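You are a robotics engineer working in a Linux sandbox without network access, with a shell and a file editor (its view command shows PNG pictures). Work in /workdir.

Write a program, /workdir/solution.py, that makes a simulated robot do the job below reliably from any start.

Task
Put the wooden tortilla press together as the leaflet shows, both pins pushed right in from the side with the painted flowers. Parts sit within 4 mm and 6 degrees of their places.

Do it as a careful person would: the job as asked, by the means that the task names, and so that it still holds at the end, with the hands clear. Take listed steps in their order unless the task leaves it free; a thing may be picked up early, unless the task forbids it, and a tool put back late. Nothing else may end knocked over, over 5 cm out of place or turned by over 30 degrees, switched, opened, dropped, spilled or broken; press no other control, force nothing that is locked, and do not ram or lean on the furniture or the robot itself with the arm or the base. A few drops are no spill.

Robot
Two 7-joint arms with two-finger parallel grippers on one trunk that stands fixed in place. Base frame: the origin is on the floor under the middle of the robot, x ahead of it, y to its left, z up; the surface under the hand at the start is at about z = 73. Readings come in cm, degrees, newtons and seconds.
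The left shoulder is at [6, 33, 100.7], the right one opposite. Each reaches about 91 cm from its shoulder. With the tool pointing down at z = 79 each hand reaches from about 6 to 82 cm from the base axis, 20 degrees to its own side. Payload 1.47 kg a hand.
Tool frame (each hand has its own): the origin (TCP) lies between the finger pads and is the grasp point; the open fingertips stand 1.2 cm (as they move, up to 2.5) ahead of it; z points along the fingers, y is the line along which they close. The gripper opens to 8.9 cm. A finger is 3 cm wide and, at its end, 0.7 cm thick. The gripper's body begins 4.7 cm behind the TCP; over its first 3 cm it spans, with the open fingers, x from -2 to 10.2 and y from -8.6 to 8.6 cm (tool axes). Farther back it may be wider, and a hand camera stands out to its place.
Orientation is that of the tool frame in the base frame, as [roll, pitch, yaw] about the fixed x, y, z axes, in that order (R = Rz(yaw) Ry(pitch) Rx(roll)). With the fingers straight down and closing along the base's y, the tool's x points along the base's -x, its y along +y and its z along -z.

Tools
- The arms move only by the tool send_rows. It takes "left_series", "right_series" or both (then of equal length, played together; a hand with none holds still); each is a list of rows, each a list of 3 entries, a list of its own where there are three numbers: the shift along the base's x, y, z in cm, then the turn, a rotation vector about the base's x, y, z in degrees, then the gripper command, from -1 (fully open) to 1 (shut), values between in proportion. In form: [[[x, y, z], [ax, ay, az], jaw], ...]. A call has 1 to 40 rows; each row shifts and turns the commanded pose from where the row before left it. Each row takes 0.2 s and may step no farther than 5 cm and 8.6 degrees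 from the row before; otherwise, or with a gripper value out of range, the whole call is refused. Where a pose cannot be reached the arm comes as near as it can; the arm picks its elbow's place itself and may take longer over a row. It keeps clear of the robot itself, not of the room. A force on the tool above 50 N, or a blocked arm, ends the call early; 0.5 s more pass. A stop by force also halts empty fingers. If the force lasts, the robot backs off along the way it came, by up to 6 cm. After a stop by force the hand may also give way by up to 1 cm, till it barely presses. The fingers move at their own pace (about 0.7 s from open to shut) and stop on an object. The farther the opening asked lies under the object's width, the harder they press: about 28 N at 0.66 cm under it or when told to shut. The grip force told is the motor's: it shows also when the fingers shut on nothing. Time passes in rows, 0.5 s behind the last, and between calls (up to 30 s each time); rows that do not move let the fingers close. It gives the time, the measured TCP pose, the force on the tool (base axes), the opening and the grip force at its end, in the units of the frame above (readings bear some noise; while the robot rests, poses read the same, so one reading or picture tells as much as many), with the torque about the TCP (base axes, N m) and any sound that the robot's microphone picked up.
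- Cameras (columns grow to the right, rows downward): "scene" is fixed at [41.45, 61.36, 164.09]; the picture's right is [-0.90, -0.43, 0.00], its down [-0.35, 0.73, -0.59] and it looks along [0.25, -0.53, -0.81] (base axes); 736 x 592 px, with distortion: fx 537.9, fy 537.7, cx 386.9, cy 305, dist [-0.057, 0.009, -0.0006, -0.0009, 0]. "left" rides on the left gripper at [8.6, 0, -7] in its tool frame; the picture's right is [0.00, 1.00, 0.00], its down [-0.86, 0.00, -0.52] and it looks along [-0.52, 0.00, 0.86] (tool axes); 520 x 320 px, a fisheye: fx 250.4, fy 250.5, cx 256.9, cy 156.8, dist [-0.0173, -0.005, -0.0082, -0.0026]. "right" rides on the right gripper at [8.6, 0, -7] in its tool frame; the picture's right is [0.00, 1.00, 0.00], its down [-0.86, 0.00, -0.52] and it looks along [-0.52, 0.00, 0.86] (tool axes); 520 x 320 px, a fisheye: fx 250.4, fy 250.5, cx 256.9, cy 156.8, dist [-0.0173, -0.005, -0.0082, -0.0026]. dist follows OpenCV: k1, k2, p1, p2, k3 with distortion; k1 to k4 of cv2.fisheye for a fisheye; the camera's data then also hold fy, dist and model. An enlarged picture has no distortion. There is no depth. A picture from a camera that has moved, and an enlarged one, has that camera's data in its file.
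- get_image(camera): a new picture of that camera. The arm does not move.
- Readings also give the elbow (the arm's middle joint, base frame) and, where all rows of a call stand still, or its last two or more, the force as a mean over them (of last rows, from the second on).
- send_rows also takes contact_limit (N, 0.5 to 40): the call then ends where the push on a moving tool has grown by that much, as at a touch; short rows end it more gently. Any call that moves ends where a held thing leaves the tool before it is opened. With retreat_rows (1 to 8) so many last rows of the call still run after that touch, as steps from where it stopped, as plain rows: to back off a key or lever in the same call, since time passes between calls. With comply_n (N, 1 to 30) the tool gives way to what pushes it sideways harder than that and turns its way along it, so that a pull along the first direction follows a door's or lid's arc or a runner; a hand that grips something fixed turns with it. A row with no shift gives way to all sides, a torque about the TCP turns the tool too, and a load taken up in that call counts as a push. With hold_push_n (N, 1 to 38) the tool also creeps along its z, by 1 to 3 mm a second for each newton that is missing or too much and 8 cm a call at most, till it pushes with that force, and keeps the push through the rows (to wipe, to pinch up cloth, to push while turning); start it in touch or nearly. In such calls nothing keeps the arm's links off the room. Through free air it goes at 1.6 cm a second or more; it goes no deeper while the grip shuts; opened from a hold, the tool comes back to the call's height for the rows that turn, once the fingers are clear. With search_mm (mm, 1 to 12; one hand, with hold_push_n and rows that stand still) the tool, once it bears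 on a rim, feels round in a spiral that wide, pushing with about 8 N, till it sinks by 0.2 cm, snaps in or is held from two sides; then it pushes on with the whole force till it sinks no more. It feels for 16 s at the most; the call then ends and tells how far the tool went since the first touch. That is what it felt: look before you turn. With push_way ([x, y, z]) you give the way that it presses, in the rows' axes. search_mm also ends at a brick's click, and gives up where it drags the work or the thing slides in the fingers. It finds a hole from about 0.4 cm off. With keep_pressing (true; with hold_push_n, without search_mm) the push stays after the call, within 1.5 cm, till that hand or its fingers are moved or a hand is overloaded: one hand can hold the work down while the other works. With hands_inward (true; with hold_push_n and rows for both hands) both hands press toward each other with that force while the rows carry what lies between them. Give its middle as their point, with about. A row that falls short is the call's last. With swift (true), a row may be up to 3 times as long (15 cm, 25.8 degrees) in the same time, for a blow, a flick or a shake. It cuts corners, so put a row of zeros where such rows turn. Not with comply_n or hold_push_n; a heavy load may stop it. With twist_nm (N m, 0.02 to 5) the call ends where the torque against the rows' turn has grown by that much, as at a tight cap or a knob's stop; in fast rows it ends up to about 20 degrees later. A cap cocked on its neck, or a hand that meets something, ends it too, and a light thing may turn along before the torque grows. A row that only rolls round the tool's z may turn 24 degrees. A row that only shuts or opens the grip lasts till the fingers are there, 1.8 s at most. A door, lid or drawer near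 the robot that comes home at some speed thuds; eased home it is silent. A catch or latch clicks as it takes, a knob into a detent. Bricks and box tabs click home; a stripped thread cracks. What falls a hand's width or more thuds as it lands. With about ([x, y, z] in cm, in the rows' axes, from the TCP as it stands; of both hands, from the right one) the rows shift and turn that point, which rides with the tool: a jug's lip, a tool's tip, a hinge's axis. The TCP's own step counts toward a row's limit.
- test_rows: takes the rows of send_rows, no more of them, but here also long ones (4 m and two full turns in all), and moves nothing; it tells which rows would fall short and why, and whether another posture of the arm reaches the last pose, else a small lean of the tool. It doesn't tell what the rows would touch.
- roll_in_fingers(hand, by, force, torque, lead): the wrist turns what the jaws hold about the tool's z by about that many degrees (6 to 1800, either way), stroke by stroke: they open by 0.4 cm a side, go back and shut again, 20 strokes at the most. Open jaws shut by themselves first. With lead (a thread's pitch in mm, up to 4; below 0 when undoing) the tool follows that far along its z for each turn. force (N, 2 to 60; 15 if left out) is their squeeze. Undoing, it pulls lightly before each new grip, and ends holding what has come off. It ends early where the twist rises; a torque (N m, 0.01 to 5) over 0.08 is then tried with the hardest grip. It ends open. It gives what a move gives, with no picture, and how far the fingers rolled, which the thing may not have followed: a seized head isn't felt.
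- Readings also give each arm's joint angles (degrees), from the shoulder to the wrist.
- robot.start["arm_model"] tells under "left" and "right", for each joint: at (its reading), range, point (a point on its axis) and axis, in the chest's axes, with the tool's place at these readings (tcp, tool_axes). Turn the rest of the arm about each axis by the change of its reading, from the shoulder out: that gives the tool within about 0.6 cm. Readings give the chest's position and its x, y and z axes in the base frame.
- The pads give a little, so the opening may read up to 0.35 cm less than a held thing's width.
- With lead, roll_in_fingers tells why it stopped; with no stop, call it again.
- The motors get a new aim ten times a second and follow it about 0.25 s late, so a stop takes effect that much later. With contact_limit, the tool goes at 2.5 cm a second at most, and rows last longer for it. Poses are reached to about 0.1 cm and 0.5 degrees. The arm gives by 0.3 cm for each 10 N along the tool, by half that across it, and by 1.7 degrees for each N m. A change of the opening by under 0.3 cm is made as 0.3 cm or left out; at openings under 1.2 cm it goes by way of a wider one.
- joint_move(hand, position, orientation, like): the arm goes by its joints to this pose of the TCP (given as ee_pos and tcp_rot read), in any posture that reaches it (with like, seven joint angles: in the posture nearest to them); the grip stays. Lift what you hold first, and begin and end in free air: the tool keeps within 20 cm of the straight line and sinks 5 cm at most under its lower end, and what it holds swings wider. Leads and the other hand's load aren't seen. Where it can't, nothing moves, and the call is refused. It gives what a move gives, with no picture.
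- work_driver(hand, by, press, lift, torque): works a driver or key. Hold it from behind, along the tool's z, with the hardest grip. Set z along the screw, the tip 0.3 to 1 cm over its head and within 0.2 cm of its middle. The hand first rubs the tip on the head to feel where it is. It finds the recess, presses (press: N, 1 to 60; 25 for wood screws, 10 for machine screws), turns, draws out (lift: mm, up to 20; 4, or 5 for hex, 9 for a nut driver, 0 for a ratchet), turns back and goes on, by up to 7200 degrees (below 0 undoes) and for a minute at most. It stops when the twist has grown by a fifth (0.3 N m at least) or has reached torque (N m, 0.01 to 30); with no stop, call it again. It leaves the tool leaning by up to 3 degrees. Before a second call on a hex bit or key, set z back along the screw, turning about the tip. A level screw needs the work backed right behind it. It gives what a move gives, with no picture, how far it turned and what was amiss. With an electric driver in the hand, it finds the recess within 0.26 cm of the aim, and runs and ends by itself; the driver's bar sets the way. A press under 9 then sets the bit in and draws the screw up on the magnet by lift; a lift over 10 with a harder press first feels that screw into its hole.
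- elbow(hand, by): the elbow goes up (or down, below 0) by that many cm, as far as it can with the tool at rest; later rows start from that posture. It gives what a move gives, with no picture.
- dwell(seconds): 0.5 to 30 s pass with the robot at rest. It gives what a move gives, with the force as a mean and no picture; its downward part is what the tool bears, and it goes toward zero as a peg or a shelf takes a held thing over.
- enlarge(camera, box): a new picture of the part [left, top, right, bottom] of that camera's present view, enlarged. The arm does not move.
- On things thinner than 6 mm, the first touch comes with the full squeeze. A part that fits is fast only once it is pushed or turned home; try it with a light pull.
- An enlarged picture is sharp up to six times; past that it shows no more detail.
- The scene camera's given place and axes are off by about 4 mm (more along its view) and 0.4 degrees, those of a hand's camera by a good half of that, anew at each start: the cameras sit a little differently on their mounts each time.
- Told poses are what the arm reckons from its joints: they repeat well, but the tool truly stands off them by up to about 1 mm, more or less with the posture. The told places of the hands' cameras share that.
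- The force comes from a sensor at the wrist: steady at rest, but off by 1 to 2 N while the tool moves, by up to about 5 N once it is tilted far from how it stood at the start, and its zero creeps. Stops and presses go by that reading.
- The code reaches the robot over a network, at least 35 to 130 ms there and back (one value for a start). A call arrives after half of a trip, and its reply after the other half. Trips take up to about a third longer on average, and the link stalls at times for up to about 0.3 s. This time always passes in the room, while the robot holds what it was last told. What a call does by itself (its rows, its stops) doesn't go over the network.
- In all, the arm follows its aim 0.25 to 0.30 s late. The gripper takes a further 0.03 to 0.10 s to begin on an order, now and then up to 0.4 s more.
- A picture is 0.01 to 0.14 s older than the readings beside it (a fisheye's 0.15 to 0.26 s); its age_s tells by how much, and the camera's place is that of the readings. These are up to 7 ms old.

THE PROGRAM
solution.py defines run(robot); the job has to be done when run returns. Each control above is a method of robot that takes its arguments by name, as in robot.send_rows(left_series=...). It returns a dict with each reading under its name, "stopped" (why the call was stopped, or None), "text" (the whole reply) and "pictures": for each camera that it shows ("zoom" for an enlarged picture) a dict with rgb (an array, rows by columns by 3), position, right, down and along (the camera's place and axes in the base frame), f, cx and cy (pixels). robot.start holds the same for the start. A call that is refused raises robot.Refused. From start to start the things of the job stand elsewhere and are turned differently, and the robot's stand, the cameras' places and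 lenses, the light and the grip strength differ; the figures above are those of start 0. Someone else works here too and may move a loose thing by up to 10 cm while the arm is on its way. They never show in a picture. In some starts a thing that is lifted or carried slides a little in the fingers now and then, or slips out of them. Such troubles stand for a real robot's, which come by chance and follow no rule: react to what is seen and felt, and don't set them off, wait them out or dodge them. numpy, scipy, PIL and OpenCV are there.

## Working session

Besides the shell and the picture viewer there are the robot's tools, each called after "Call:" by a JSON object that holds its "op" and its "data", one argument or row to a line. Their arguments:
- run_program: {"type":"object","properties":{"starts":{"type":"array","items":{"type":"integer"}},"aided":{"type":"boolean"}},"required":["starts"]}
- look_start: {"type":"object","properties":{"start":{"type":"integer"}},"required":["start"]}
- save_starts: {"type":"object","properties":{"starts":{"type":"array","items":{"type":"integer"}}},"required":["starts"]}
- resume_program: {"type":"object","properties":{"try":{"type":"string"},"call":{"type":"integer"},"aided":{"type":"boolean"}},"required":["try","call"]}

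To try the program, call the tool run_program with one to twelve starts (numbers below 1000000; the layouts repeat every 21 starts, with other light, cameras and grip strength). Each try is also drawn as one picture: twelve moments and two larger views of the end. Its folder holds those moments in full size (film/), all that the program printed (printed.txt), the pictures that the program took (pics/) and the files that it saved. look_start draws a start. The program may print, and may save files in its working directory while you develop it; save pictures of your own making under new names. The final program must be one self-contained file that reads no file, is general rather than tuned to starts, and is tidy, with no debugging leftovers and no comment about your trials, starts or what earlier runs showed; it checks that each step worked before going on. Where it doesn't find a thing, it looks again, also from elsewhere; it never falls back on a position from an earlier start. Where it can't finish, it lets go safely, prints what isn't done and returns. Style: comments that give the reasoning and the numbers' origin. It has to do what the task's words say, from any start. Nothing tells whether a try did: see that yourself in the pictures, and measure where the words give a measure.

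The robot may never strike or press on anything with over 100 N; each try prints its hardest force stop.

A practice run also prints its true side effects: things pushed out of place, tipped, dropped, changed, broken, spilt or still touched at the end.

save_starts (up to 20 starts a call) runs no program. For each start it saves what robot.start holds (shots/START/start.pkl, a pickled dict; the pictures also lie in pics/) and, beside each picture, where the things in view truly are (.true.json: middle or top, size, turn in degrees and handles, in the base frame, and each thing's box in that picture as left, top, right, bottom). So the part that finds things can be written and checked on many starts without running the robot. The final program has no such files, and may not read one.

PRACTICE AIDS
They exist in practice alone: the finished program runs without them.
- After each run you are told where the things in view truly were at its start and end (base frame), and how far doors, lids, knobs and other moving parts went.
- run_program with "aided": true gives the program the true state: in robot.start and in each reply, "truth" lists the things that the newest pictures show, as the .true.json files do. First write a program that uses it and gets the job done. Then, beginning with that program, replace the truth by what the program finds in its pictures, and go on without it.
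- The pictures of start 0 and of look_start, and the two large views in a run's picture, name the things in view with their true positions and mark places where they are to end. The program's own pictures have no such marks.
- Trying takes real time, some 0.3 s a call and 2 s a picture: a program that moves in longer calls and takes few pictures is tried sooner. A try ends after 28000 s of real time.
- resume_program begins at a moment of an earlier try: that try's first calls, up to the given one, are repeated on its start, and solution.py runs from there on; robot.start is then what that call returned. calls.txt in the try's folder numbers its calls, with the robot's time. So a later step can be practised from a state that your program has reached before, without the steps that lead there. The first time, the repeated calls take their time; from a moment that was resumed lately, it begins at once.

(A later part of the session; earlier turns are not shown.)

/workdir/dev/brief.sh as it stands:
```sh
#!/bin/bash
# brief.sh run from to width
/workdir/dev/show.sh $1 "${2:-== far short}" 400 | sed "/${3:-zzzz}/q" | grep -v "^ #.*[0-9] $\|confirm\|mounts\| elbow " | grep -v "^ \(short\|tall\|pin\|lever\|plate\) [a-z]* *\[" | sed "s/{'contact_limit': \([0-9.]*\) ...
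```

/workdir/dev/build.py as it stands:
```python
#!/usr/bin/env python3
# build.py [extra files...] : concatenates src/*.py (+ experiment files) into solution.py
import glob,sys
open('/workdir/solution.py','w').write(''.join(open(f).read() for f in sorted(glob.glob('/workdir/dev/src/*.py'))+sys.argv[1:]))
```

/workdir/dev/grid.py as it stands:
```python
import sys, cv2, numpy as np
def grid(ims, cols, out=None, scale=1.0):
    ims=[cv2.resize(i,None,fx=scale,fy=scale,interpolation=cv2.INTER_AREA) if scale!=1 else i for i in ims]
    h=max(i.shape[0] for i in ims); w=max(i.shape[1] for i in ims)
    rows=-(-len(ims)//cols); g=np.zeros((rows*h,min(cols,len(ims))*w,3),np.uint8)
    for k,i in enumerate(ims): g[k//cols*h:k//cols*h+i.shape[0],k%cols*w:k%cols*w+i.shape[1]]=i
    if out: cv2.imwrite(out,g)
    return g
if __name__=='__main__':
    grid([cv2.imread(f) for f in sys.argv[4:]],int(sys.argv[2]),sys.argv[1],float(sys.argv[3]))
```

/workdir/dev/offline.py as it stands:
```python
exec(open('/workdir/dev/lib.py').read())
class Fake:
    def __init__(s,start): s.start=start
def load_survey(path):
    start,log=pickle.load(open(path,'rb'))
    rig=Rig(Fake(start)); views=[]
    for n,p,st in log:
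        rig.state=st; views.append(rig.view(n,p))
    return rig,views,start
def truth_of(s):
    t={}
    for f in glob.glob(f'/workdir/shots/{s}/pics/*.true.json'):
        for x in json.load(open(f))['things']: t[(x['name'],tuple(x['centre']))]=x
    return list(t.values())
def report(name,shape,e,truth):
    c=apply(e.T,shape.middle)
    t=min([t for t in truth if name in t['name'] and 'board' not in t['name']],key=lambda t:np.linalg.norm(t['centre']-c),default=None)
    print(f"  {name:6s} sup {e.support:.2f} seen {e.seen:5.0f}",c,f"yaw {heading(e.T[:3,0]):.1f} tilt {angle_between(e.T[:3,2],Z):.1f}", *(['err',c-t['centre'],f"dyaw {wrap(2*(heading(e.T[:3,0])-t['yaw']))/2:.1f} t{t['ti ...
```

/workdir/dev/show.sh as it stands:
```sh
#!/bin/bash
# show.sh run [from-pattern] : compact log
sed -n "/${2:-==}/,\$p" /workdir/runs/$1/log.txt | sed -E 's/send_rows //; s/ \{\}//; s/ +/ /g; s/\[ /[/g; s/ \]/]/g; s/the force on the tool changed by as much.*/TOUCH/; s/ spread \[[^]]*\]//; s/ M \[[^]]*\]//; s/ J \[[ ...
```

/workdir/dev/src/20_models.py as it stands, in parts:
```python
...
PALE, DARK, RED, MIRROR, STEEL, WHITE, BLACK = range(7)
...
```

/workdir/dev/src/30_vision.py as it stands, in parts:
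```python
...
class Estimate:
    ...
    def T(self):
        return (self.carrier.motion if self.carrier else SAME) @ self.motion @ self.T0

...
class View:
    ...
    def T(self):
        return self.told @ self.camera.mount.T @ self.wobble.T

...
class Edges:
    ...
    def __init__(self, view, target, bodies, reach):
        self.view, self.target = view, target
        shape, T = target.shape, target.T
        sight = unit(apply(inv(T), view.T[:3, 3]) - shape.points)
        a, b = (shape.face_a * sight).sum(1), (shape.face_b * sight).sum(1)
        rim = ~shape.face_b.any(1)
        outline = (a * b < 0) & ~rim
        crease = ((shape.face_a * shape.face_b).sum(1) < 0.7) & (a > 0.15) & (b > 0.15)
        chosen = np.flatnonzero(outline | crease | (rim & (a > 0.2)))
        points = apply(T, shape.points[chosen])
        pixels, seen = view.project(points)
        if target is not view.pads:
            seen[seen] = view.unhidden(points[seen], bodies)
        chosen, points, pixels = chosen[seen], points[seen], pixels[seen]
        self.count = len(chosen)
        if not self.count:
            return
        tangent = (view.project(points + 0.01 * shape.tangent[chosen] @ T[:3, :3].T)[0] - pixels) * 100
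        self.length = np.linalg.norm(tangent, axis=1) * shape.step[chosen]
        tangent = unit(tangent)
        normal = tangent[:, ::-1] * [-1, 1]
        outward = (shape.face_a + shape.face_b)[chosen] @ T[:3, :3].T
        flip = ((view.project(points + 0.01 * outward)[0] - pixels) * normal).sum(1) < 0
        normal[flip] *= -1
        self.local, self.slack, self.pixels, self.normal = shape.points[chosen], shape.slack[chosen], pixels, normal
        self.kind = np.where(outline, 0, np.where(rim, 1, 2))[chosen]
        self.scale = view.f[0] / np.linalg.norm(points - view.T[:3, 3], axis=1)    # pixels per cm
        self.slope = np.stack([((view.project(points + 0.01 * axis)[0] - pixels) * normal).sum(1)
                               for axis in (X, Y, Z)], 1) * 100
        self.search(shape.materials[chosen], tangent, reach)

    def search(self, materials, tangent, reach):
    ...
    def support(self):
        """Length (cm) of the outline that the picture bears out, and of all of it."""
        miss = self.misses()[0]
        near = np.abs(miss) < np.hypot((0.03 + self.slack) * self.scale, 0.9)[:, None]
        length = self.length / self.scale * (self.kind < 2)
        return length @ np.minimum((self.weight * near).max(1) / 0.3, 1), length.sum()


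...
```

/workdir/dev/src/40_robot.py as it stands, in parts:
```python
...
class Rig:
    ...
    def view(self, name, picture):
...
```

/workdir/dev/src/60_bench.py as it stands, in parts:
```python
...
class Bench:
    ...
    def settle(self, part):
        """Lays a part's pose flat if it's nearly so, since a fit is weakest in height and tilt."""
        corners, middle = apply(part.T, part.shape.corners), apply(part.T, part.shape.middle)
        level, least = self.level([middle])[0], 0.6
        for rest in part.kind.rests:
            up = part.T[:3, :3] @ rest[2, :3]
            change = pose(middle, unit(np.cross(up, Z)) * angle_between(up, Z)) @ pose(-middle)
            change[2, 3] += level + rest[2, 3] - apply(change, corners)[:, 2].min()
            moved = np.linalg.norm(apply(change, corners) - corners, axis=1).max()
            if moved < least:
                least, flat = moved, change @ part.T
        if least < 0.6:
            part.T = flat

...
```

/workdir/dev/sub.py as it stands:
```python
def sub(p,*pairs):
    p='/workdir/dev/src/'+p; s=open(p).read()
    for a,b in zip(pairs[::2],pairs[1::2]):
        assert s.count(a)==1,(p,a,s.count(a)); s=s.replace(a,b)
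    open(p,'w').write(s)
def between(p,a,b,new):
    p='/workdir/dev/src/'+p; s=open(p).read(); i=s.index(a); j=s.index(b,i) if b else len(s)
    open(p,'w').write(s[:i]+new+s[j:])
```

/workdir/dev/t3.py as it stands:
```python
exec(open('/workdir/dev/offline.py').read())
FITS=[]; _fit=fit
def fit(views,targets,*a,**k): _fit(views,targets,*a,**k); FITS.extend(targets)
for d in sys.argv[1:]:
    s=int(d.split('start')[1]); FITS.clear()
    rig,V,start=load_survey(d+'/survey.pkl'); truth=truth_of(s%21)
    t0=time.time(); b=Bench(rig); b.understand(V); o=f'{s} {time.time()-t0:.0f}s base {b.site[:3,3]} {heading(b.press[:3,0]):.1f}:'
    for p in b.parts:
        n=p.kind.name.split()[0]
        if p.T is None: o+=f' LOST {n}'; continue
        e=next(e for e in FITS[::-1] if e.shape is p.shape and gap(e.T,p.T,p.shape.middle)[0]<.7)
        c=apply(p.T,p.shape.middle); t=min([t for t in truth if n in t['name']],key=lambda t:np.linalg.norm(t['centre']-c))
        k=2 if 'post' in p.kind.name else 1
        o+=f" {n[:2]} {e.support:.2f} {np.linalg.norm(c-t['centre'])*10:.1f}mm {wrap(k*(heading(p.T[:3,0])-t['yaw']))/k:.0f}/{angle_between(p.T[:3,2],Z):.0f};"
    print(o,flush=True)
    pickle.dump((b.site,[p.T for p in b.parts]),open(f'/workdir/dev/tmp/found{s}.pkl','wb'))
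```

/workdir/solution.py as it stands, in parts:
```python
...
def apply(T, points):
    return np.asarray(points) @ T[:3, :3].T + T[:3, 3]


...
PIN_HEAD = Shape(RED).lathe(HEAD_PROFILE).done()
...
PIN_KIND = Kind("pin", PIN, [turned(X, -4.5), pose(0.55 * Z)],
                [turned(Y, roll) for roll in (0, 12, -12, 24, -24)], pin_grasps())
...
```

```bash
cd /workdir && cat > /tmp/p.py <<'E'
import sys; sys.path.insert(0,'/workdir/dev')
from sub import *
sub('30_vision.py','''        length = self.length / self.scale * (self.kind < 2)
''','''        # A shaft's outline is faint, and tells nothing unless it's some 10 pixels wide.
        length = self.length / self.scale * (self.kind < 2) * np.where(self.shaft, 0.4 * (self.scale > 10), 1)
''','''        self.search(shape.materials[chosen], tangent, reach)
''','''        self.shaft = np.isin(shape.materials[chosen], (MIRROR, STEEL))
        self.search(shape.materials[chosen], tangent, reach)
''')
E
python3 /tmp/p.py; export OMP_NUM_THREADS=1 OPENBLAS_NUM_THREADS=1; (timeout 550 python3 dev/t3.py $(ls -d runs/00[67]_start* | grep -v png | sed -n '1~2p') > /tmp/a1.txt 2>&1 &  timeout 550 python3 dev/t3.py $(ls -d runs/00[67]_start* | grep -v png| sed -n '2~2p') > /tmp/a2.txt 2>&1; wait); cat /tmp/a1.txt /tmp/a2.txt | sed 's/sh [^;]*;//g; s/ta [^;]*;//g'; timeout 200 python3 dev/ev.py 017_start5 | grep  "'s pi\|^pin\|Error\|line"| cut -c1-130
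```

```text
0 34s base [70.65  4.83 77.24] -89.7:   pl 0.81 3.2mm 0/0; pi 0.89 1.2mm -0/0;   le 0.89 2.2mm 0/5; pi 0.88 1.3mm -0/0;
4 30s base [65.74 -5.24 77.28] -90.2:   pl 0.81 1.6mm 0/0; pi 0.84 0.5mm 0/0;   le 0.85 0.6mm -0/0; pi 0.81 0.4mm -0/0;
0 31s base [70.59  4.79 77.28] -89.8:   pl 0.85 2.1mm 0/0; pi 0.88 1.4mm -1/0;   le 0.91 2.8mm 0/5; pi 0.86 0.9mm -0/0;
10 28s base [65.67 -0.22 77.33] -90.2:   pl 0.83 1.1mm 0/0; pi 0.88 4.1mm 1/5;   le 0.88 1.5mm 0/0; pi 0.89 0.7mm -1/0;
12 28s base [65.74  4.72 77.33] -90.1:   pl 0.82 1.7mm -0/0; pi 0.85 1.4mm -0/0;   le 0.90 0.9mm 0/0; pi 0.82 2.6mm -4/0;
2 29s base [65.78  9.8  77.28] -90.0:   pl 0.76 1.6mm -0/0; pi 0.86 1.5mm -0/0;   le 0.83 0.3mm 0/0; pi 0.77 1.4mm 0/0;
5 28s base [65.67 -0.2  77.38] -89.8:   pl 0.81 1.8mm 0/0; pi 0.88 1.9mm -2/0;   le 0.88 1.6mm 0/2; pi 0.89 2.3mm -2/0;
7 29s base [65.72 -0.22 77.31] -90.2:   pl 0.75 1.1mm 0/0; pi 0.86 3.8mm 1/5;   le 0.84 1.2mm -0/0; pi 0.81 3.2mm 0/4;
17 28s base [65.74 -0.29 77.23] -90.1:   pl 0.87 1.8mm 0/0; pi 0.86 2.3mm -0/4;   le 0.87 1.1mm 0/16; pi 0.84 2.3mm 0/4;
8 31s base [65.69 -0.13 77.23] -89.7:   pl 0.79 2.1mm 0/0; pi 0.87 2.6mm -0/9;   le 0.83 0.9mm 0/0; pi 0.81 2.8mm 1/4;
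1 28s base [70.74  4.76 77.39] -90.1:   pl 0.83 1.3mm 0/0; pi 0.83 4.4mm 1/4;   le 0.78 1.7mm 0/2; pi 0.84 3.9mm 0/4;
11 27s base [65.69 -0.09 77.38] -89.7:   pl 0.78 1.7mm -0/0; pi 0.89 2.1mm 1/0;   le 0.82 0.9mm 0/0; pi 0.81 1.9mm 1/0;
13 28s base [65.74 -5.24 77.33] -89.8:   pl 0.85 1.0mm -0/0; pi 0.81 1.9mm 1/0;   le 0.90 1.3mm 0/6; pi 0.78 3.4mm 2/5;
3 27s base [65.69 -0.22 77.26] -90.0:   pl 0.79 1.0mm 0/0; pi 0.91 2.9mm -3/0;   le 0.81 1.0mm -0/0; pi 0.86 0.8mm 0/0;
6 27s base [65.66 -0.29 77.4 ] -90.0:   pl 0.89 1.8mm -0/0; pi 0.90 4.3mm 0/4;   le 0.88 1.1mm -0/0; pi 0.90 4.6mm 1/5;
9 28s base [65.68 -5.34 77.27] -89.8:   pl 0.79 2.2mm -0/0; pi 0.92 2.5mm -1/0;   le 0.90 1.6mm 1/0; pi 0.88 3.3mm 0/4;
32 plate's pi l 0.84/ 32 b0.71 slip [-0.01 -0.01  0.01 -0.11 -0.57 -0.66] rel [ 0.01 -0.01  0.11] base [-0.05 -0.01  0.09] [-0.1 -
33 plate's pi l 0.72/ 32 b0.69 slip [-0.03 -0.01 -0.01 -0.09 -0.58 -0.58] rel [0.   0.02 0.05] base [-0.05  0.01  0.14] [-0.1 -0.2
34 plate's pi l 0.75/ 31 b0.70 slip [-0.01 -0.01  0.02 -0.1  -0.48 -0.54] rel [ 0.05 -0.    0.01] base [-0.05  0.01  0.12] [-0.1 -
35 plate's pi l 0.73/ 31 b0.69 slip [-0.01  0.    0.02 -0.1  -0.52 -0.53] rel [0.02 0.08 0.01] base [-0.06  0.01  0.14] [-0.1 -0.2
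36 plate's pi l 0.81/ 36 b0.68 off  [-0.01 -1.33 -0.07  0.28  0.16  0.68] rel [-0.01  0.01 -0.04] base [-0.03  0.02  0.08] [-0.1 -
37 plate's pi l 0.72/ 28 b0.72 off  [-0.01 -0.04 -0.01  0.71  0.05  0.69] rel [-0.06  0.02  0.11] base [-0.03 -0.03  0.15] [-0.2 -
64 lever's pi l 0.81/ 29 b0.66 slip [-0.08 -0.03 -0.02 -0.16 -0.12 -0.46] rel [0.06 0.15 0.13] base [-0.16  0.02  0.06] [-0.2 -0.2
65 lever's pi l 0.82/ 29 b0.63 slip [-0.1   0.03 -0.05 -0.14 -0.05 -0.38] rel [0.01 0.15 0.07] base [-0.16  0.04  0.09] [-0.2 -0.3
66 lever's pi l 0.82/ 29 b0.66 slip [-0.11 -0.04 -0.05 -0.13  0.03 -0.38] rel [-0.02  0.13  0.08] base [-0.14  0.02  0.09] [-0.2 -
70 lever's pi l 0.80/ 29 b0.65 slip [-0.05 -0.02 -0.01 -0.08 -0.14 -0.26] rel [-0.03  0.11  0.05] base [-0.17  0.01  0.08] [-0.2 -
71 lever's pi l 0.83/ 29 b0.66 slip [-0.14 -0.   -0.01 -0.05  0.07 -0.14] rel [0.   0.14 0.06] base [-0.13  0.06  0.1 ] [-0.2 -0.2
75 lever's pi l 0.79/ 28 b0.67 slip [-0.03 -0.07 -0.08  0.19  0.06  0.47] rel [-0.01  0.05  0.08] base [-0.14  0.01  0.09] [-0.2 -
76 lever's pi l 0.81/ 29 b0.64 slip [-0.09 -0.03 -0.08  0.21  0.26  0.57] rel [0.04 0.13 0.07] base [-0.14  0.02  0.11] [-0.2 -0.3
80 lever's pi l 0.77/ 29 b0.67 slip [-0.13 -0.   -0.08 -0.02 -0.03 -0.06] rel [0.02 0.13 0.11] base [-0.14  0.    0.07] [-0.2 -0.2
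81 lever's pi l 0.85/ 29 b0.65 slip [-0.12 -0.01 -0.12 -0.    0.09 -0.01] rel [0.01 0.09 0.06] base [-0.12  0.02  0.1 ] [-0.1 -0.2
82 lever's pi l 0.84/ 34 b0.56 off  [-0.04 -0.09 -0.04  0.21  0.11 -0.09] rel [ 0.02  0.12 -0.02] base [-0.09  0.03  0.11] [-0.2 -
pin        held 13 rel mean [0.01 0.09 0.07] sd [0.03 0.06 0.03] rot rms [0.12 0.31 0.44] sup min 0.72
pin        free 3 rel mean [-0.02  0.05  0.02] sd [0.03 0.05 0.07] rot rms [0.46 0.12 0.56] sup min 0.72
```

```bash
cd /workdir && cat > /tmp/p.py <<'E'
import sys; sys.path.insert(0,'/workdir/dev')
from sub import *
sub('30_vision.py','''        # A shaft's outline is faint, and tells nothing unless it's some 10 pixels wide.
        length = self.length / self.scale * (self.kind < 2) * np.where(self.shaft, 0.4 * (self.scale > 10), 1)
''','''        length = self.length / self.scale * (self.kind < 2) * np.where(self.shaft, 0.4, 1)      # a shaft's is faint
''','''        self.shaft = np.isin(shape.materials[chosen], (MIRROR, STEEL))
        self.search(shape.materials[chosen], tangent, reach)
''','''        self.search(shape.materials[chosen], tangent, reach)
''','''        chosen = np.flatnonzero(outline | crease | (rim & (a > 0.2)))
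''','''        # A shaft can't be told from its shadow unless it's some 10 pixels wide.
        shaft = np.isin(shape.materials, (MIRROR, STEEL))
        close = view.f[0] > 10 * np.linalg.norm(T[:3, 3] - view.T[:3, 3])
        chosen = np.flatnonzero((outline | crease | (rim & (a > 0.2))) & (close | ~shaft))
''','''        self.kind = np.where(outline, 0, np.where(rim, 1, 2))[chosen]
''','''        self.kind, self.shaft = np.where(outline, 0, np.where(rim, 1, 2))[chosen], shaft[chosen]
''')
E
python3 /tmp/p.py; export OMP_NUM_THREADS=1 OPENBLAS_NUM_THREADS=1; (timeout 550 python3 dev/t3.py $(ls -d runs/00[67]_start* | grep -v png | sed -n '1~2p') > /tmp/a1.txt 2>&1 &  timeout 550 python3 dev/t3.py $(ls -d runs/00[67]_start* | grep -v png| sed -n '2~2p') > /tmp/a2.txt 2>&1; wait); cat /tmp/a1.txt /tmp/a2.txt | sed 's/sh [^;]*;//g; s/ta [^;]*;//g; s/pl [^;]*;//g; s/le [^;]*;//g; s/base.*://'
```

```text
0 34s     pi 0.91 1.0mm 1/0;    pi 0.89 1.2mm 1/0;
4 30s     pi 0.86 0.4mm 1/0;    pi 0.80 0.3mm 0/0;
0 30s     pi 0.88 0.8mm 2/0;    pi 0.87 0.5mm 1/0;
10 21s     pi 0.89 1.4mm 1/0;    pi 0.88 2.0mm 2/0;
12 22s     pi 0.84 1.3mm -0/0;    pi 0.82 1.3mm 1/0;
2 22s     pi 0.85 2.9mm 1/4;    pi 0.77 3.0mm 1/5;
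5 20s     pi 0.90 1.9mm 2/0;    pi 0.88 1.7mm 1/0;
7 19s     pi 0.86 1.0mm 2/0;    pi 0.81 3.1mm 1/4;
17 27s     pi 0.87 1.2mm 1/0;    pi 0.84 1.2mm 1/0;
8 30s     pi 0.86 2.6mm 2/0;    pi 0.82 2.9mm 2/0;
1 28s     pi 0.85 1.4mm 1/0;    pi 0.83 1.8mm 2/0;
11 21s     pi 0.89 2.0mm 0/0;    pi 0.82 1.9mm 0/0;
13 21s     pi 0.82 2.2mm 2/0;    pi 0.77 2.5mm 3/0;
3 21s     pi 0.91 1.1mm 2/0;    pi 0.86 0.8mm 1/0;
6 19s     pi 0.90 2.0mm 2/0;    pi 0.89 1.4mm 1/0;
9 18s     pi 0.92 0.9mm 2/0;    pi 0.87 1.0mm 2/0;
```

```bash
cd /workdir && cat > /tmp/p.py <<'E'
import sys; sys.path.insert(0,'/workdir/dev')
from sub import *
sub('60_bench.py','''        corners, middle = apply(part.T, part.shape.corners), apply(part.T, part.shape.middle)
        level, least = self.level([middle])[0], 0.6
''','''        well_seen = PIN_HEAD if part.kind is PIN_KIND else part.shape
        corners, middle = apply(part.T, well_seen.corners), apply(part.T, well_seen.middle)
        level, least = self.level([middle])[0], 0.6
''','''apply(change, corners)[:, 2].min()''','''apply(change @ part.T, part.shape.corners)[:, 2].min()''')
E
python3 /tmp/p.py; export OMP_NUM_THREADS=1 OPENBLAS_NUM_THREADS=1; (timeout 550 python3 dev/t3.py runs/007_start2 runs/006_start8 > /tmp/a1.txt 2>&1 &  timeout 550 python3 dev/t3.py runs/007_start7 runs/007_start13 > /tmp/a2.txt 2>&1; wait); cat /tmp/a1.txt /tmp/a2.txt | sed 's/sh [^;]*;//g; s/ta [^;]*;//g; s/pl [^;]*;//g; s/le [^;]*;//g; s/base.*://'; python3 dev/build.py dev/dbg.py; python3 -m pyflakes solution.py 2>&1 | head
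```

```text
2 21s     pi 0.85 1.4mm 1/0;    pi 0.77 1.3mm 1/0;
8 23s     pi 0.86 2.7mm 2/0;    pi 0.82 3.0mm 2/0;
7 20s     pi 0.86 0.9mm 2/0;    pi 0.81 0.3mm 1/0;
13 20s     pi 0.82 2.2mm 2/0;    pi 0.77 2.5mm 3/0;
python3.13: No module named pyflakes
```

Call:
{"op": "run_program", "data": {
  "starts": [0,8,17,2],
  "aided": true
}}

```text
start 0: the program ran to its end; ended at 601 s after 403 calls; force stops 0; side effects: none; picture: runs/018_start0/film.png
truly, at the start (base frame, cm): short post middle [69.8, -13.0, 77.6], turned 150.0 degrees; short post middle [85.7, -19.9, 77.6], turned 28.0 degrees; tall post middle [76.3, -27.8, 79.0], turned 68.0 degrees; tall post middle [80.2, -15.2, 79.0], turned -90.0 degrees; wooden press plate middle [76.7, 40.4, 76.3], turned 166.0 degrees; wooden press lever middle [48.0, 11.3, 75.0], turned -53.0 degrees; press pin middle [59.1, -15.3, 75.6], turned -90.0 degrees; press pin middle [59.1, -22.3, 75.6], turned -90.0 degrees
truly, at the end (base frame, cm): short post middle [73.2, 16.1, 78.5], turned 90.0 degrees; short post middle [68.2, 16.1, 78.5], turned -90.0 degrees; tall post middle [73.3, -6.5, 79.9], turned 90.0 degrees; tall post middle [68.2, -6.5, 79.9], turned -90.0 degrees; wooden press plate middle [70.7, 7.1, 79.7], turned -90.0 degrees; wooden press lever middle [70.8, 7.0, 83.4], turned -89.0 degrees; press pin middle [70.2, 16.1, 80.6], turned -91.0 degrees; press pin middle [70.2, -6.5, 83.4], turned -90.0 degrees; coconut bar middle [44.0, 74.1, 73.9], turned -175.0 degrees
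Trying again: the plate has slipped out.
The press is together.

start 8: the program ran to its end; ended at 771 s after 487 calls; force stops 0; side effects: none; picture: runs/018_start8/film.png
truly, at the start (base frame, cm): short post middle [64.5, -21.9, 77.6], turned -121.0 degrees; short post middle [87.6, -35.2, 73.9], turned 84.0 degrees; tall post middle [77.1, -32.1, 79.0], turned -12.0 degrees; tall post middle [77.8, -3.5, 79.0], turned -6.0 degrees; wooden press plate middle [68.0, 28.8, 76.3], turned -119.0 degrees; wooden press lever middle [47.9, 4.1, 75.2], turned 77.0 degrees; press pin middle [54.1, -20.3, 75.6], turned -90.0 degrees; press pin middle [54.1, -27.3, 75.6], turned -90.0 degrees; wooden press base middle [65.7, -0.2, 75.6], turned -90.0 degrees; press board middle [63.7, -0.2, 74.3], turned -90.0 degrees
truly, at the end (base frame, cm): short post middle [68.2, 11.1, 78.5], turned -90.0 degrees; short post middle [63.2, 11.1, 78.5], turned -90.0 degrees; tall post middle [63.2, -11.5, 79.9], turned -90.0 degrees; tall post middle [68.3, -11.5, 79.9], turned 90.0 degrees; wooden press plate middle [65.8, 2.1, 79.7], turned -90.0 degrees; wooden press lever middle [65.8, 2.0, 83.4], turned -89.0 degrees; press pin middle [65.1, 11.1, 80.6], turned -90.0 degrees; press pin middle [65.2, -11.5, 83.4], turned -90.0 degrees; coconut bar middle [39.0, 69.1, 73.9], turned -175.0 degrees; milk fudge middle [53.0, 70.1, 73.9], turned 176.0 degrees
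truly, parts that move: pink gift box right inner wall turns from 90 (shut) to 0 (open) degrees: 0 at the start, 0 to 0 on the way, 0 at the end; pink gift box right wall top turns from 90 (shut) to 0 (open) degrees: 0 at the start, 0 to 0 on the way, 0 at the end; pink gift box right lid wing turns from 90 (shut) to 0 (open) degrees: 0 at the start, 0 to 0 on the way, 0 at the end; pink gift box right back ear turns from 90 (shut) to 0 (open) degrees: 0 at the start, 0 to 0 on the way, 0 at the end
Trying again: a part has been moved.
Trying again: the pin isn't to be seen in the fingers.
The press is together.

start 17: the program ran to its end; ended at 828 s after 491 calls; force stops 0; side effects: none; picture: runs/018_start17/film.png
truly, at the start (base frame, cm): short post middle [79.1, -6.6, 77.6], turned -52.0 degrees; short post middle [71.8, -29.3, 77.6], turned -128.0 degrees; tall post middle [66.9, -32.3, 79.0], turned 33.0 degrees; tall post middle [75.2, -20.2, 79.0], turned -90.0 degrees; wooden press plate middle [66.9, 32.4, 76.3], turned 118.0 degrees; wooden press lever middle [43.9, 7.1, 74.8], turned 83.0 degrees; press pin middle [54.1, -20.3, 75.6], turned -90.0 degrees; press pin middle [54.1, -27.3, 75.6], turned -90.0 degrees; wooden press base middle [65.7, -0.2, 75.6], turned -90.0 degrees; press board middle [63.7, -0.2, 74.3], turned -90.0 degrees
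truly, at the end (base frame, cm): short post middle [68.2, 11.1, 78.5], turned -90.0 degrees; short post middle [63.2, 11.1, 78.5], turned -90.0 degrees; tall post middle [68.3, -11.5, 79.9], turned 90.0 degrees; tall post middle [63.1, -11.5, 79.9], turned -90.0 degrees; wooden press plate middle [65.8, 2.1, 79.7], turned -90.0 degrees; wooden press lever middle [65.8, 2.0, 83.4], turned -89.0 degrees; press pin middle [65.2, 11.1, 80.6], turned -90.0 degrees; press pin middle [65.1, -11.5, 83.3], turned -90.0 degrees; coconut bar middle [39.0, 69.1, 73.9], turned -175.0 degrees; milk fudge middle [53.0, 70.1, 73.9], turned 176.0 degrees; pink gift box right inner wall middle [42.0, 76.8, 73.1], turned to 0.0 degrees (shut 90.0, open 0.0)
truly, parts that move: pink gift box right inner wall turns from 90 (shut) to 0 (open) degrees: 0 at the start, 0 to 0 on the way, 0 at the end; pink gift box right wall top turns from 90 (shut) to 0 (open) degrees: 0 at the start, 0 to 0 on the way, 0 at the end; pink gift box right lid wing turns from 90 (shut) to 0 (open) degrees: 0 at the start, 0 to 0 on the way, 0 at the end
Trying again: the pin isn't to be seen in the fingers.
Trying again: the fingers didn't get hold of the lever.
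Trying again: the fingers didn't get hold of the lever.
The press is together.

start 2: the program ran to its end; ended at 612 s after 378 calls; force stops 0; side effects: none; picture: runs/018_start2/film.png
truly, at the start (base frame, cm): short post middle [71.3, -8.6, 77.6], turned 6.0 degrees; short post middle [66.5, -25.9, 77.6], turned -13.0 degrees; tall post middle [71.0, -22.1, 79.0], turned 12.0 degrees; tall post middle [79.0, -4.6, 79.0], turned -69.0 degrees; wooden press plate middle [67.0, 40.4, 76.3], turned 67.0 degrees; wooden press lever middle [38.5, 15.6, 74.3], turned -81.0 degrees; press pin middle [54.1, -10.3, 75.6], turned -90.0 degrees; press pin middle [54.1, -17.3, 75.6], turned -90.0 degrees; wooden press base middle [65.7, 9.8, 75.6], turned -90.0 degrees; press board middle [63.7, 9.8, 74.3], turned -90.0 degrees
truly, at the end (base frame, cm): short post middle [68.2, 21.1, 78.5], turned 90.0 degrees; short post middle [63.2, 21.1, 78.5], turned -90.0 degrees; tall post middle [68.3, -1.5, 79.9], turned 90.0 degrees; tall post middle [63.2, -1.5, 79.9], turned -90.0 degrees; wooden press plate middle [65.8, 12.0, 79.7], turned -90.0 degrees; wooden press lever middle [65.8, 11.9, 83.4], turned -90.0 degrees; press pin middle [65.2, 21.0, 80.6], turned -90.0 degrees; press pin middle [65.2, -1.5, 83.3], turned -90.0 degrees; coconut bar middle [39.0, 79.1, 73.9], turned -175.0 degrees
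Trying again: the plate's pin has shifted too far in the fingers.
The press is together.
```

```bash
cd /workdir; dev/brief.sh 018_start0 | grep -v test_rows | cut -c1-160
```

```text
== far short post: short post left cost 1.9 w1.8 from [69.82 -13.07 79.79] to [73.06 16.05 80.7] final tilt 20
 picked slip [-0.03 0.05 0.02 0.09 -0.3 0.05]
 d004 sup 0.89/50 base 0.71 slip [-0.02 0.17 0.06 0.11 0.57 -0.14] off [0.22 -0.01 5.54 0.1 -0.86 0.33]
 d005 sup 0.94/49 base 0.67 slip [-0.01 0.17 -0.01 0.05 0.48 -0.1] off [0. -0.02 3.05 0.12 0.11 -0.28]
 d006 sup 0.87/49 base 0.60 free off [-0.03 -0.02 0.03 -0.14 -0.69 0.31]
== near short post: short post right cost 5.6 w1.8 from [85.72 -19.92 79.79] to [56.08 10.67 79.8] stopover tilt 30
 picked slip [-0.04 -0.01 -0.05 0.02 -0. 0.]
 #91 t180 r n15 c4 at [55.13 10.74 82.25] F [1.7 0.2 0.4] w 1.8 STOP 14 : TOUCH
== near short post: short post left cost 0.3 w1.8 from [56.18 10.74 80.42] to [68. 16.14 80.78] final tilt 10
 picked slip [0.01 0.03 0.29 -0.06 -0.5 0.02]
 d009 sup 0.91/56 base 0.68 slip [-0.04 0.16 0.43 -0.13 -0.29 -0.14] off [-0.12 -0.3 5.33 -0.03 -0.31 0.7]
 d010 sup 0.87/57 base 0.66 slip [-0.07 0.18 0.47 -0.21 -0.2 -0.22] off [0.07 0.04 3.07 -0.06 -0.44 0.13]
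 d011 sup 0.89/57 base 0.65 slip [-0.07 0.18 0.47 -0.21 -0.25 -0.25] off [-0.05 0. 3.1 0.07 0.23 -0.22]
 d012 sup 0.90/56 base 0.64 slip [-0.07 0.18 0.45 -0.19 -0.26 -0.23] off [0.03 -0.05 3.11 -0.1 0.12 -0.11]
 d013 sup 0.91/53 base 0.65 free off [0. -0.03 0.04 -0.04 -0.44 0.35]
== plate: plate left cost 3.8 w3.0 from [85.25 38.38 77.29] to [39.62 1.56 76.43] stopover tilt 10
 picked slip [-0.01 0.01 -0.05 -0.09 -0.1 -0.26]
 #149 t257 l n14 c4 at [39.78 -7.31 78.08] F [-0.2 0.1 -5.1] w 3.0 STOP 13 : TOUCH
== plate: plate left cost 0.8 w3.0 from [39.6 1.59 76.39] to [70.54 16.06 80.78] final tilt 5
 #159 t269 l n4 at [39.57 -6.76 81.88] F [0. 0.2 -0.1] w 0.0 STOP 4 : the held thing left the tool
!! Trying again: the plate has slipped out.
== survey 2 base [70.62 4.75 77.29] -89.7 d017_surv.jpg
== plate: plate left cost 0.8 w3.0 from [39.71 1.46 76.39] to [70.57 16.05 80.69] final tilt 5
 picked slip [-0.01 -0.17 -0.1 -0.11 0.09 -0.04]
 d019 sup 0.71/235 base 0.51 slip [0.04 -0.14 -0.14 -0.19 0.1 -0.13] off [0.01 0.15 5.78 0.17 -0.36 -0.16]
 d020 sup 0.72/248 base 0.65 slip [0.08 -0.16 -0.14 -0.13 -0.13 -0.13] off [-0.08 0.04 3.54 0.1 -0.35 -0.18]
 d021 sup 0.72/240 base 0.65 slip [0.08 -0.13 -0.18 -0.25 -0.08 -0.18] off [-0.01 -0.05 3.63 0. 0.21 0.37]
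 d022 sup 0.69/280 base 0.74 free off [-0.01 -0.04 0.01 -0.05 -0.06 -0.07]
== plate's pin: pin left cost 0.9 w2.3 from [56.24 -15.39 75.61] to [67.13 16.09 80.88] final tilt 15
 picked slip [-0.01 0. -0.05 0.04 0.04 0.14]
 d024 sup 0.77/25 base 0.72 slip [-0.09 0.05 0.03 0.01 2.18 0.03] off [-0.07 -9.71 2.91 -2.53 0.07 -0.24]
 d025 sup 0.75/29 base 0.62 slip [0.05 0.05 -0.16 -0.01 1.94 0.01] off [0.05 -8.64 0.04 0.18 0.04 -0.08]
 d026 sup 0.74/31 base 0.59 slip [0.01 0.03 -0.14 0.01 1.87 0.08] off [-0.03 -8.39 -0. 0.26 0.06 0.02]
 #262 t417 l n30 c4.5 at [64.6 15.99 82.23] F [-0.5 0.3 -0.1] w 2.21 STOP 30 : TOUCH
 d027 sup 0.81/34 base 0.67 free off [0.03 0.03 -0. 1.71 0. 0.66]
== far tall post: tall post right cost 1.7 w3.0 from [76.33 -27.84 82.49] to [73.11 -6.47 83.61] final tilt 10
 picked slip [0.03 -0.05 -0.08 -0.11 0.09 0.01]
 d029 sup 0.82/76 base 0.71 slip [0.03 -0.12 -0.08 -0.41 0.31 0.15] off [-0.13 -0.2 5.75 -0.48 0.33 -0.2]
 d030 sup 0.94/64 base 0.64 slip [0.05 -0.06 -0.08 -0.29 -0.02 0.1] off [0.04 0.03 3.03 0.47 -0.05 -0.2]
 d031 sup 0.93/64 base 0.64 slip [0.01 -0.05 -0.05 -0.25 0.03 0.13] off [-0.02 -0.02 3.16 0.04 -0.27 0.21]
 d032 sup 0.91/66 base 0.58 free off [0.04 -0.01 0.05 -0.01 -0.06 -0.35]
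== near tall post: tall post right cost 1.7 w3.0 from [80.17 -15.2 82.49] to [68.3 -6.62 83.41] final tilt 20
 picked slip [0.04 -0.09 0. -0.34 0.22 0.11]
 d034 sup 0.94/76 base 0.58 slip [0.08 -0.06 0.07 -0.19 -0.84 0.16] off [0.01 0.09 5.31 1.07 0.06 -0.34]
 d035 sup 0.94/72 base 0.57 slip [0.12 -0.05 0.08 -0.15 -0.88 0.05] off [-0.01 -0.02 3.1 0.2 0.04 0.22]
 d036 sup 0.95/73 base 0.64 free off [0. -0.03 0.06 0.18 -0.12 0.03]
== lever: lever right cost 2.6 w3.0 from [55.89 0.45 75.76] to [70.87 -6.62 83.33] final tilt 23
 picked slip [-0.07 -0.19 0.06 -0.25 -0.06 -0.49]
 d038 sup 0.75/109 base 0.60 slip [-0.1 -0.2 0.09 -0.37 -0.14 -0.38] off [0.06 -0.02 5.82 -0.22 0.27 0.1]
 d039 sup 0.76/117 base 0.66 slip [-0.1 -0.21 0.06 -0.39 -0.08 -0.3] off [-0. 0.06 3.55 -0.11 -0.55 0.06]
 d040 sup 0.91/147 base 0.62 free off [-0.02 0.09 0.03 0.15 0.04 0.06]
== lever's pin: pin right cost 1.3 w2.3 from [56.29 -22.36 75.61] to [67.46 -6.54 83.38] final tilt 5
 picked slip [-0.06 -0.04 -0.03 -0.02 -0.01 -0.23]
 d042 sup 0.81/30 base 0.57 slip [-0.01 -0.06 -0.05 -0.01 0.19 -0.25] off [0.04 -9.75 3.01 -0.16 -0.15 0.23]
 d043 sup 0.80/30 base 0.59 slip [-0.03 -0.05 -0.05 -0.04 -0.13 -0.39] off [0.05 -8.36 -0.08 0.14 -0.14 0.31]
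 d044 sup 0.77/30 base 0.57 slip [-0.04 -0.04 -0.03 -0.04 -0.1 -0.36] off [-0.02 -8.46 0.01 0.1 -0.13 -0.22]
 d045 sup 0.85/34 base 0.54 free off [-0.02 -0.02 -0.05 0.54 0.06 -0.39]
!! The press is together.
cpu 74.505346749
```

```bash
cd /workdir && for s in 8 17 2; do echo "=========== $s"; dev/show.sh 018_start$s "== far short" 400 | grep -v "test_rows\| elbow " | grep -B7 -A1 '!! Try' | sed "s/{'contact_limit': \([0-9.]*\)}/c\1/; s/STOP stopped in row/STOP/; s/([a-z]* hand)//; s/; the commanded.*//; s/ meas / /" | cut -c1-190; done
```

```text
=========== 8
 #99 t183 r n37 at [35.75 -0.81 79.66] F [0. -0.3 -0.6] w 3.01 
 #102 t188 r n15 c4 at [35.66 -0.91 76.2] F [0. -0.4 0.2] w 3.01 STOP 14 : TOUCH
 #103 t189 r n1 at [35.66 -0.91 76.2] F [0. -0.3 -0.2] w 4.29 
 #104 t190 r n6 at [35.6 -0.97 83.2] F [-0.1 0. -0.4] w 4.29 
== near short post: short post right cost 7.3 w3.0 from [32.82 0.8 73.89] to [34.68 -0.3 78.91] stopover tilt 40
 #106 t200 r n40 at [31.31 1.92 83.14] F [-0.4 0.1 0.] w 4.29 
 confirm d009_conf.jpg sh:0.90/32 pl:0.77/122 pi:1.00/8 ta:LOST ta:0.94/16 le:0.89/115 pi:1.00/8
!! Trying again: a part has been moved.
 #110 t208 r n31 at [31.07 -47.98 102.97] F [0.2 0.1 -0.1] w 4.29 
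--
 confirm d021_conf.jpg pi:0.74/13 ta:1.00/13 ta:0.87/16 le:0.95/82 pi:0.70/11
 #242 t429 r n2 at [49.26 -20.13 82.76] F [-0.2 0.1 0.] w 3.55 
 #243 t432 r n5 c6.0 at [49.29 -20.2 76.83] F [-0.3 0. 0.] w 3.55 
 #244 t433 r n1 at [49.3 -20.22 76.84] F [-0.2 0. 0.3] w 2.24 
 #245 t434 r n4 at [49.25 -20.25 80.87] F [-0.1 -0.1 -0.8] w 2.24 
 picked slip [-0.22 0.01 -0.67 -0. 22.12 -0.03]
 #248 t438 r n13 at [50.25 10.77 84.04] F [-0.2 0.1 -0.5] w 2.24 
!! Trying again: the pin isn't to be seen in the fingers.
 #256 t446 r n13 at [49.27 -20.31 83.81] F [-0.2 0. -0.6] w 2.24 
=========== 17
 confirm d017_conf.jpg pi:0.63/15 ta:0.93/22 ta:0.86/27 le:0.87/80 pi:0.72/11
 #155 t276 r n2 at [49.24 -20.25 82.85] F [0.2 -0.1 0.1] w 3.64 
 #156 t280 r n6 c6.0 at [49.26 -20.37 76.79] F [0.1 -0.1 -0.1] w 3.64 
 #157 t281 r n1 at [49.26 -20.32 76.81] F [-0.1 1.5 0.1] w 2.24 
 #158 t282 r n4 at [49.23 -20.31 80.84] F [0. 0. -0.6] w 2.24 
 picked slip [-0.2 0.08 -0.31 -0.01 12.66 -0.11]
 #161 t286 r n14 at [50.39 10.65 84.51] F [0.3 0.1 -1.] w 2.24 
!! Trying again: the pin isn't to be seen in the fingers.
 #168 t293 r n13 at [49.17 -20.26 83.81] F [0.1 0.1 -0.5] w 2.24 
--
 #317 t535 r n23 at [45.15 13.78 84.2] F [0. -0.3 0.] w 4.28 
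 confirm d034_conf.jpg le:0.67/56 pi:0.97/7
 #320 t537 r n2 at [44.63 13.92 83.09] F [-0.1 -0.4 0.1] w 4.28 
 #321 t540 r n5 c6.0 at [44.71 13.94 77.06] F [0. -0.1 0.2] w 4.28 
 #322 t542 r n1 at [44.82 14. 77.52] F [-0.4 -1.3 5.6] w 3.28 
 #323 t543 r n1 at [44.85 13.99 77.48] F [-0.1 -0.2 0.] w 4.28 
 #324 t545 r n6 at [44.72 13.99 84.09] F [-0.2 -0.3 -0.2] w 4.28 
!! Trying again: the fingers didn't get hold of the lever.
 #326 t554 r n40 at [32.1 -43.18 103.02] F [0.1 0.2 0.1] w 4.28 
--
 #373 t642 l n24 at [44.64 13.19 84.27] F [-0.4 -0.4 1.8] w 4.33 
 confirm d037_conf.jpg le:0.68/41 pi:0.98/8
 #377 t645 l n2 at [44.48 13.15 83.34] F [-0.3 -0.5 1.6] w 4.33 
 #378 t649 l n5 c6.0 at [44.51 13.11 77.37] F [-0.4 -0.6 1.7] w 4.33 
 #379 t650 l n1 at [44.61 13.13 77.59] F [-1.3 0.9 6.2] w 3.36 
 #380 t652 l n1 at [44.65 13.15 77.56] F [-0.4 -0.3 1.9] w 4.28 
 #381 t653 l n6 at [44.47 13.1 84.4] F [-0.6 -0.6 1.5] w 4.28 
!! Trying again: the fingers didn't get hold of the lever.
 #383 t662 l n40 at [34.69 18.01 101.19] F [-0.3 -0.5 1.8] w 4.28 
=========== 2
 #162 t305 l n2 at [48.93 -10.25 83.07] F [0.1 0.4 -0.3] w 3.56 
 #163 t308 l n6 c6.0 at [48.98 -10.15 76.95] F [0. 0.2 -0.3] w 3.56 
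 #164 t309 l n1 at [48.97 -10.15 76.97] F [0. 0.4 0.] w 2.24 
 #165 t311 l n4 at [48.91 -10.26 81.05] F [0. 0.4 -0.8] w 2.24 
 picked slip [-0.23 0.05 -0.48 0.01 11.24 0.05]
 #168 t315 l n14 at [49.96 21.08 84.6] F [0.2 0.1 -1.4] w 2.24 
 d017 sup 0.47/25 base 0.58 slip [-0.16 0.08 -0.52 -0.02 10.78 -0.08] off [-0.01 -9.96 2.99 0.31 -0.03 -0.11] err [0.06 0.15 -0.44] [-0.01 0. 0.01]0.1 [0.01 -0.01 0.03]0.6 [-0.02 0.03 -0.01]
!! Trying again: the plate's pin has shifted too far in the fingers.
 #175 t321 l n13 at [48.89 -10.28 84.07] F [-0.4 0.8 -0.8] w 2.24 
```

```bash
cd /workdir && dev/show.sh 018_start17 "== lever: " 400 | grep -v "test_rows\| elbow " | grep -v "^ #.*w 8.88\|mounts" | head -48 | sed "s/{'contact_limit': \([0-9.]*\)}/c\1/; s/STOP stopped in row/STOP/; s/([a-z]* hand)//; s/; the commanded.*//; s/ meas / /" | cut -c1-150;  python3 dev/grid.py /tmp/a.png 1 1 runs/018_start17/d034_conf.jpg runs/018_start17/d037_conf.jpg
```

```text
== lever: lever right cost 1.3 w3.0 from [45.3 20.4 74.94] to [66.09 -11.53 83.23] final tilt 11
 #317 t535 r n23 at [45.15 13.78 84.2] F [0. -0.3 0.] w 4.28 
 confirm d034_conf.jpg le:0.67/56 pi:0.97/7
 #320 t537 r n2 at [44.63 13.92 83.09] F [-0.1 -0.4 0.1] w 4.28 
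 #321 t540 r n5 c6.0 at [44.71 13.94 77.06] F [0. -0.1 0.2] w 4.28 
 #322 t542 r n1 at [44.82 14. 77.52] F [-0.4 -1.3 5.6] w 3.28 
 #323 t543 r n1 at [44.85 13.99 77.48] F [-0.1 -0.2 0.] w 4.28 
 #324 t545 r n6 at [44.72 13.99 84.09] F [-0.2 -0.3 -0.2] w 4.28 
!! Trying again: the fingers didn't get hold of the lever.
 #326 t554 r n40 at [32.1 -43.18 103.02] F [0.1 0.2 0.1] w 4.28 
 #327 t556 r n6 at [30.99 -48.23 102.97] F [0.4 0.1 -0.2] w 4.28 
 #329 t558 r n1 at [30.99 -48.25 102.98] F [0.2 0. -0.3] w 8.83 
 #352 t605 r n11 at [35.25 -24.75 101.24] F [0.1 -0.1 0.] w 8.83 
 #356 t609 r n9 at [50.07 -16.75 98.25] F [0. -0.2 0.] w 8.83 
 #359 t613 r n12 at [64.04 -37.82 99.31] F [0. -0.2 0.] w 8.83 
 #362 t616 r n13 at [63.08 -13.81 98.2] F [0.1 -0.1 -0.1] w 8.83 
 #369 t629 r n18 at [31.11 -47.85 102.95] F [0.4 0. -0.3] w 8.83 
 confirm d035_conf.jpg sh:0.79/66 sh:0.81/51 pl:0.65/719 pi:0.77/45 ta:0.89/87 ta:0.92/115 le:LOST pi:0.89/42
== survey 3 base [65.71 -0.25 77.31] -90.1 d036_surv.jpg
 lever [43.66 7.13 74.65] tilt 8 sup 0.75 err [-0.04 0.03 -0.05]
 pin [54.17 -27.18 75.63] tilt 0 sup 0.89 err [0.07 0.12 0.03]
== lever: lever left cost 2.2 w3.0 from [45.12 20.48 74.84] to [65.68 -11.55 83.41] final tilt 18
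 #373 t642 l n24 at [44.64 13.19 84.27] F [-0.4 -0.4 1.8] w 4.33 
 confirm d037_conf.jpg le:0.68/41 pi:0.98/8
 #377 t645 l n2 at [44.48 13.15 83.34] F [-0.3 -0.5 1.6] w 4.33 
 #378 t649 l n5 c6.0 at [44.51 13.11 77.37] F [-0.4 -0.6 1.7] w 4.33 
 #379 t650 l n1 at [44.61 13.13 77.59] F [-1.3 0.9 6.2] w 3.36 
 #380 t652 l n1 at [44.65 13.15 77.56] F [-0.4 -0.3 1.9] w 4.28 
 #381 t653 l n6 at [44.47 13.1 84.4] F [-0.6 -0.6 1.5] w 4.28 
!! Trying again: the fingers didn't get hold of the lever.
 #383 t662 l n40 at [34.69 18.01 101.19] F [-0.3 -0.5 1.8] w 4.28 
 #384 t664 l n6 at [33.89 18.42 101.23] F [-0.3 -0.5 1.5] w 4.28 
 #405 t701 r n12 at [33.48 -25.76 101.18] F [-0.1 -0.2 0.] w 8.83 
 #409 t705 r n9 at [48.64 -17.66 98.18] F [0.1 -0.4 -0.1] w 8.83 
 #412 t708 r n12 at [62.75 -38.75 99.2] F [0. -0.2 0.] w 8.83 
 #415 t712 r n13 at [61.68 -14.72 98.28] F [0.1 -0.3 0.] w 8.83 
 #418 t718 r n29 at [62.66 -45.74 99.24] F [0.1 -0.1 -0.1] w 8.83 
 #422 t724 r n18 at [30.95 -48.03 103.01] F [0.5 0.1 -0.2] w 8.83 
 confirm d038_conf.jpg sh:0.76/70 sh:0.80/53 pl:0.61/656 pi:0.76/56 ta:0.87/93 ta:0.90/103 le:LOST pi:0.88/50
== survey 4 base [65.71 -0.26 77.31] -90.1 d039_surv.jpg
 lever [43.57 7.16 74.69] tilt 3 sup 0.37 err [-0.03 -0.04 -0.11]
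 pin [54.17 -27.18 75.63] tilt 0 sup 0.88 err [0.07 0.12 0.03]
== lever: lever right cost 3.2 w3.0 from [45.36 20.46 75.] to [65.69 -11.56 83.41] final tilt 19
 #426 t740 r n40 at [41.57 10.79 103.] F [-0.2 -0.1 0.5] w 4.28 
 #427 t742 r n8 at [44.61 14.71 84.02] F [-0.3 -0.3 -0.1] w 4.28 
 confirm d040_conf.jpg le:0.81/38 pi:0.98/8
 #430 t743 r n2 at [44.57 14.79 83.34] F [-0.2 -0.2 0.2] w 4.28 
 #431 t746 r n6 c6.0 at [44.47 14.76 77.34] F [-0.2 -0.2 0.3] w 4.28 
```

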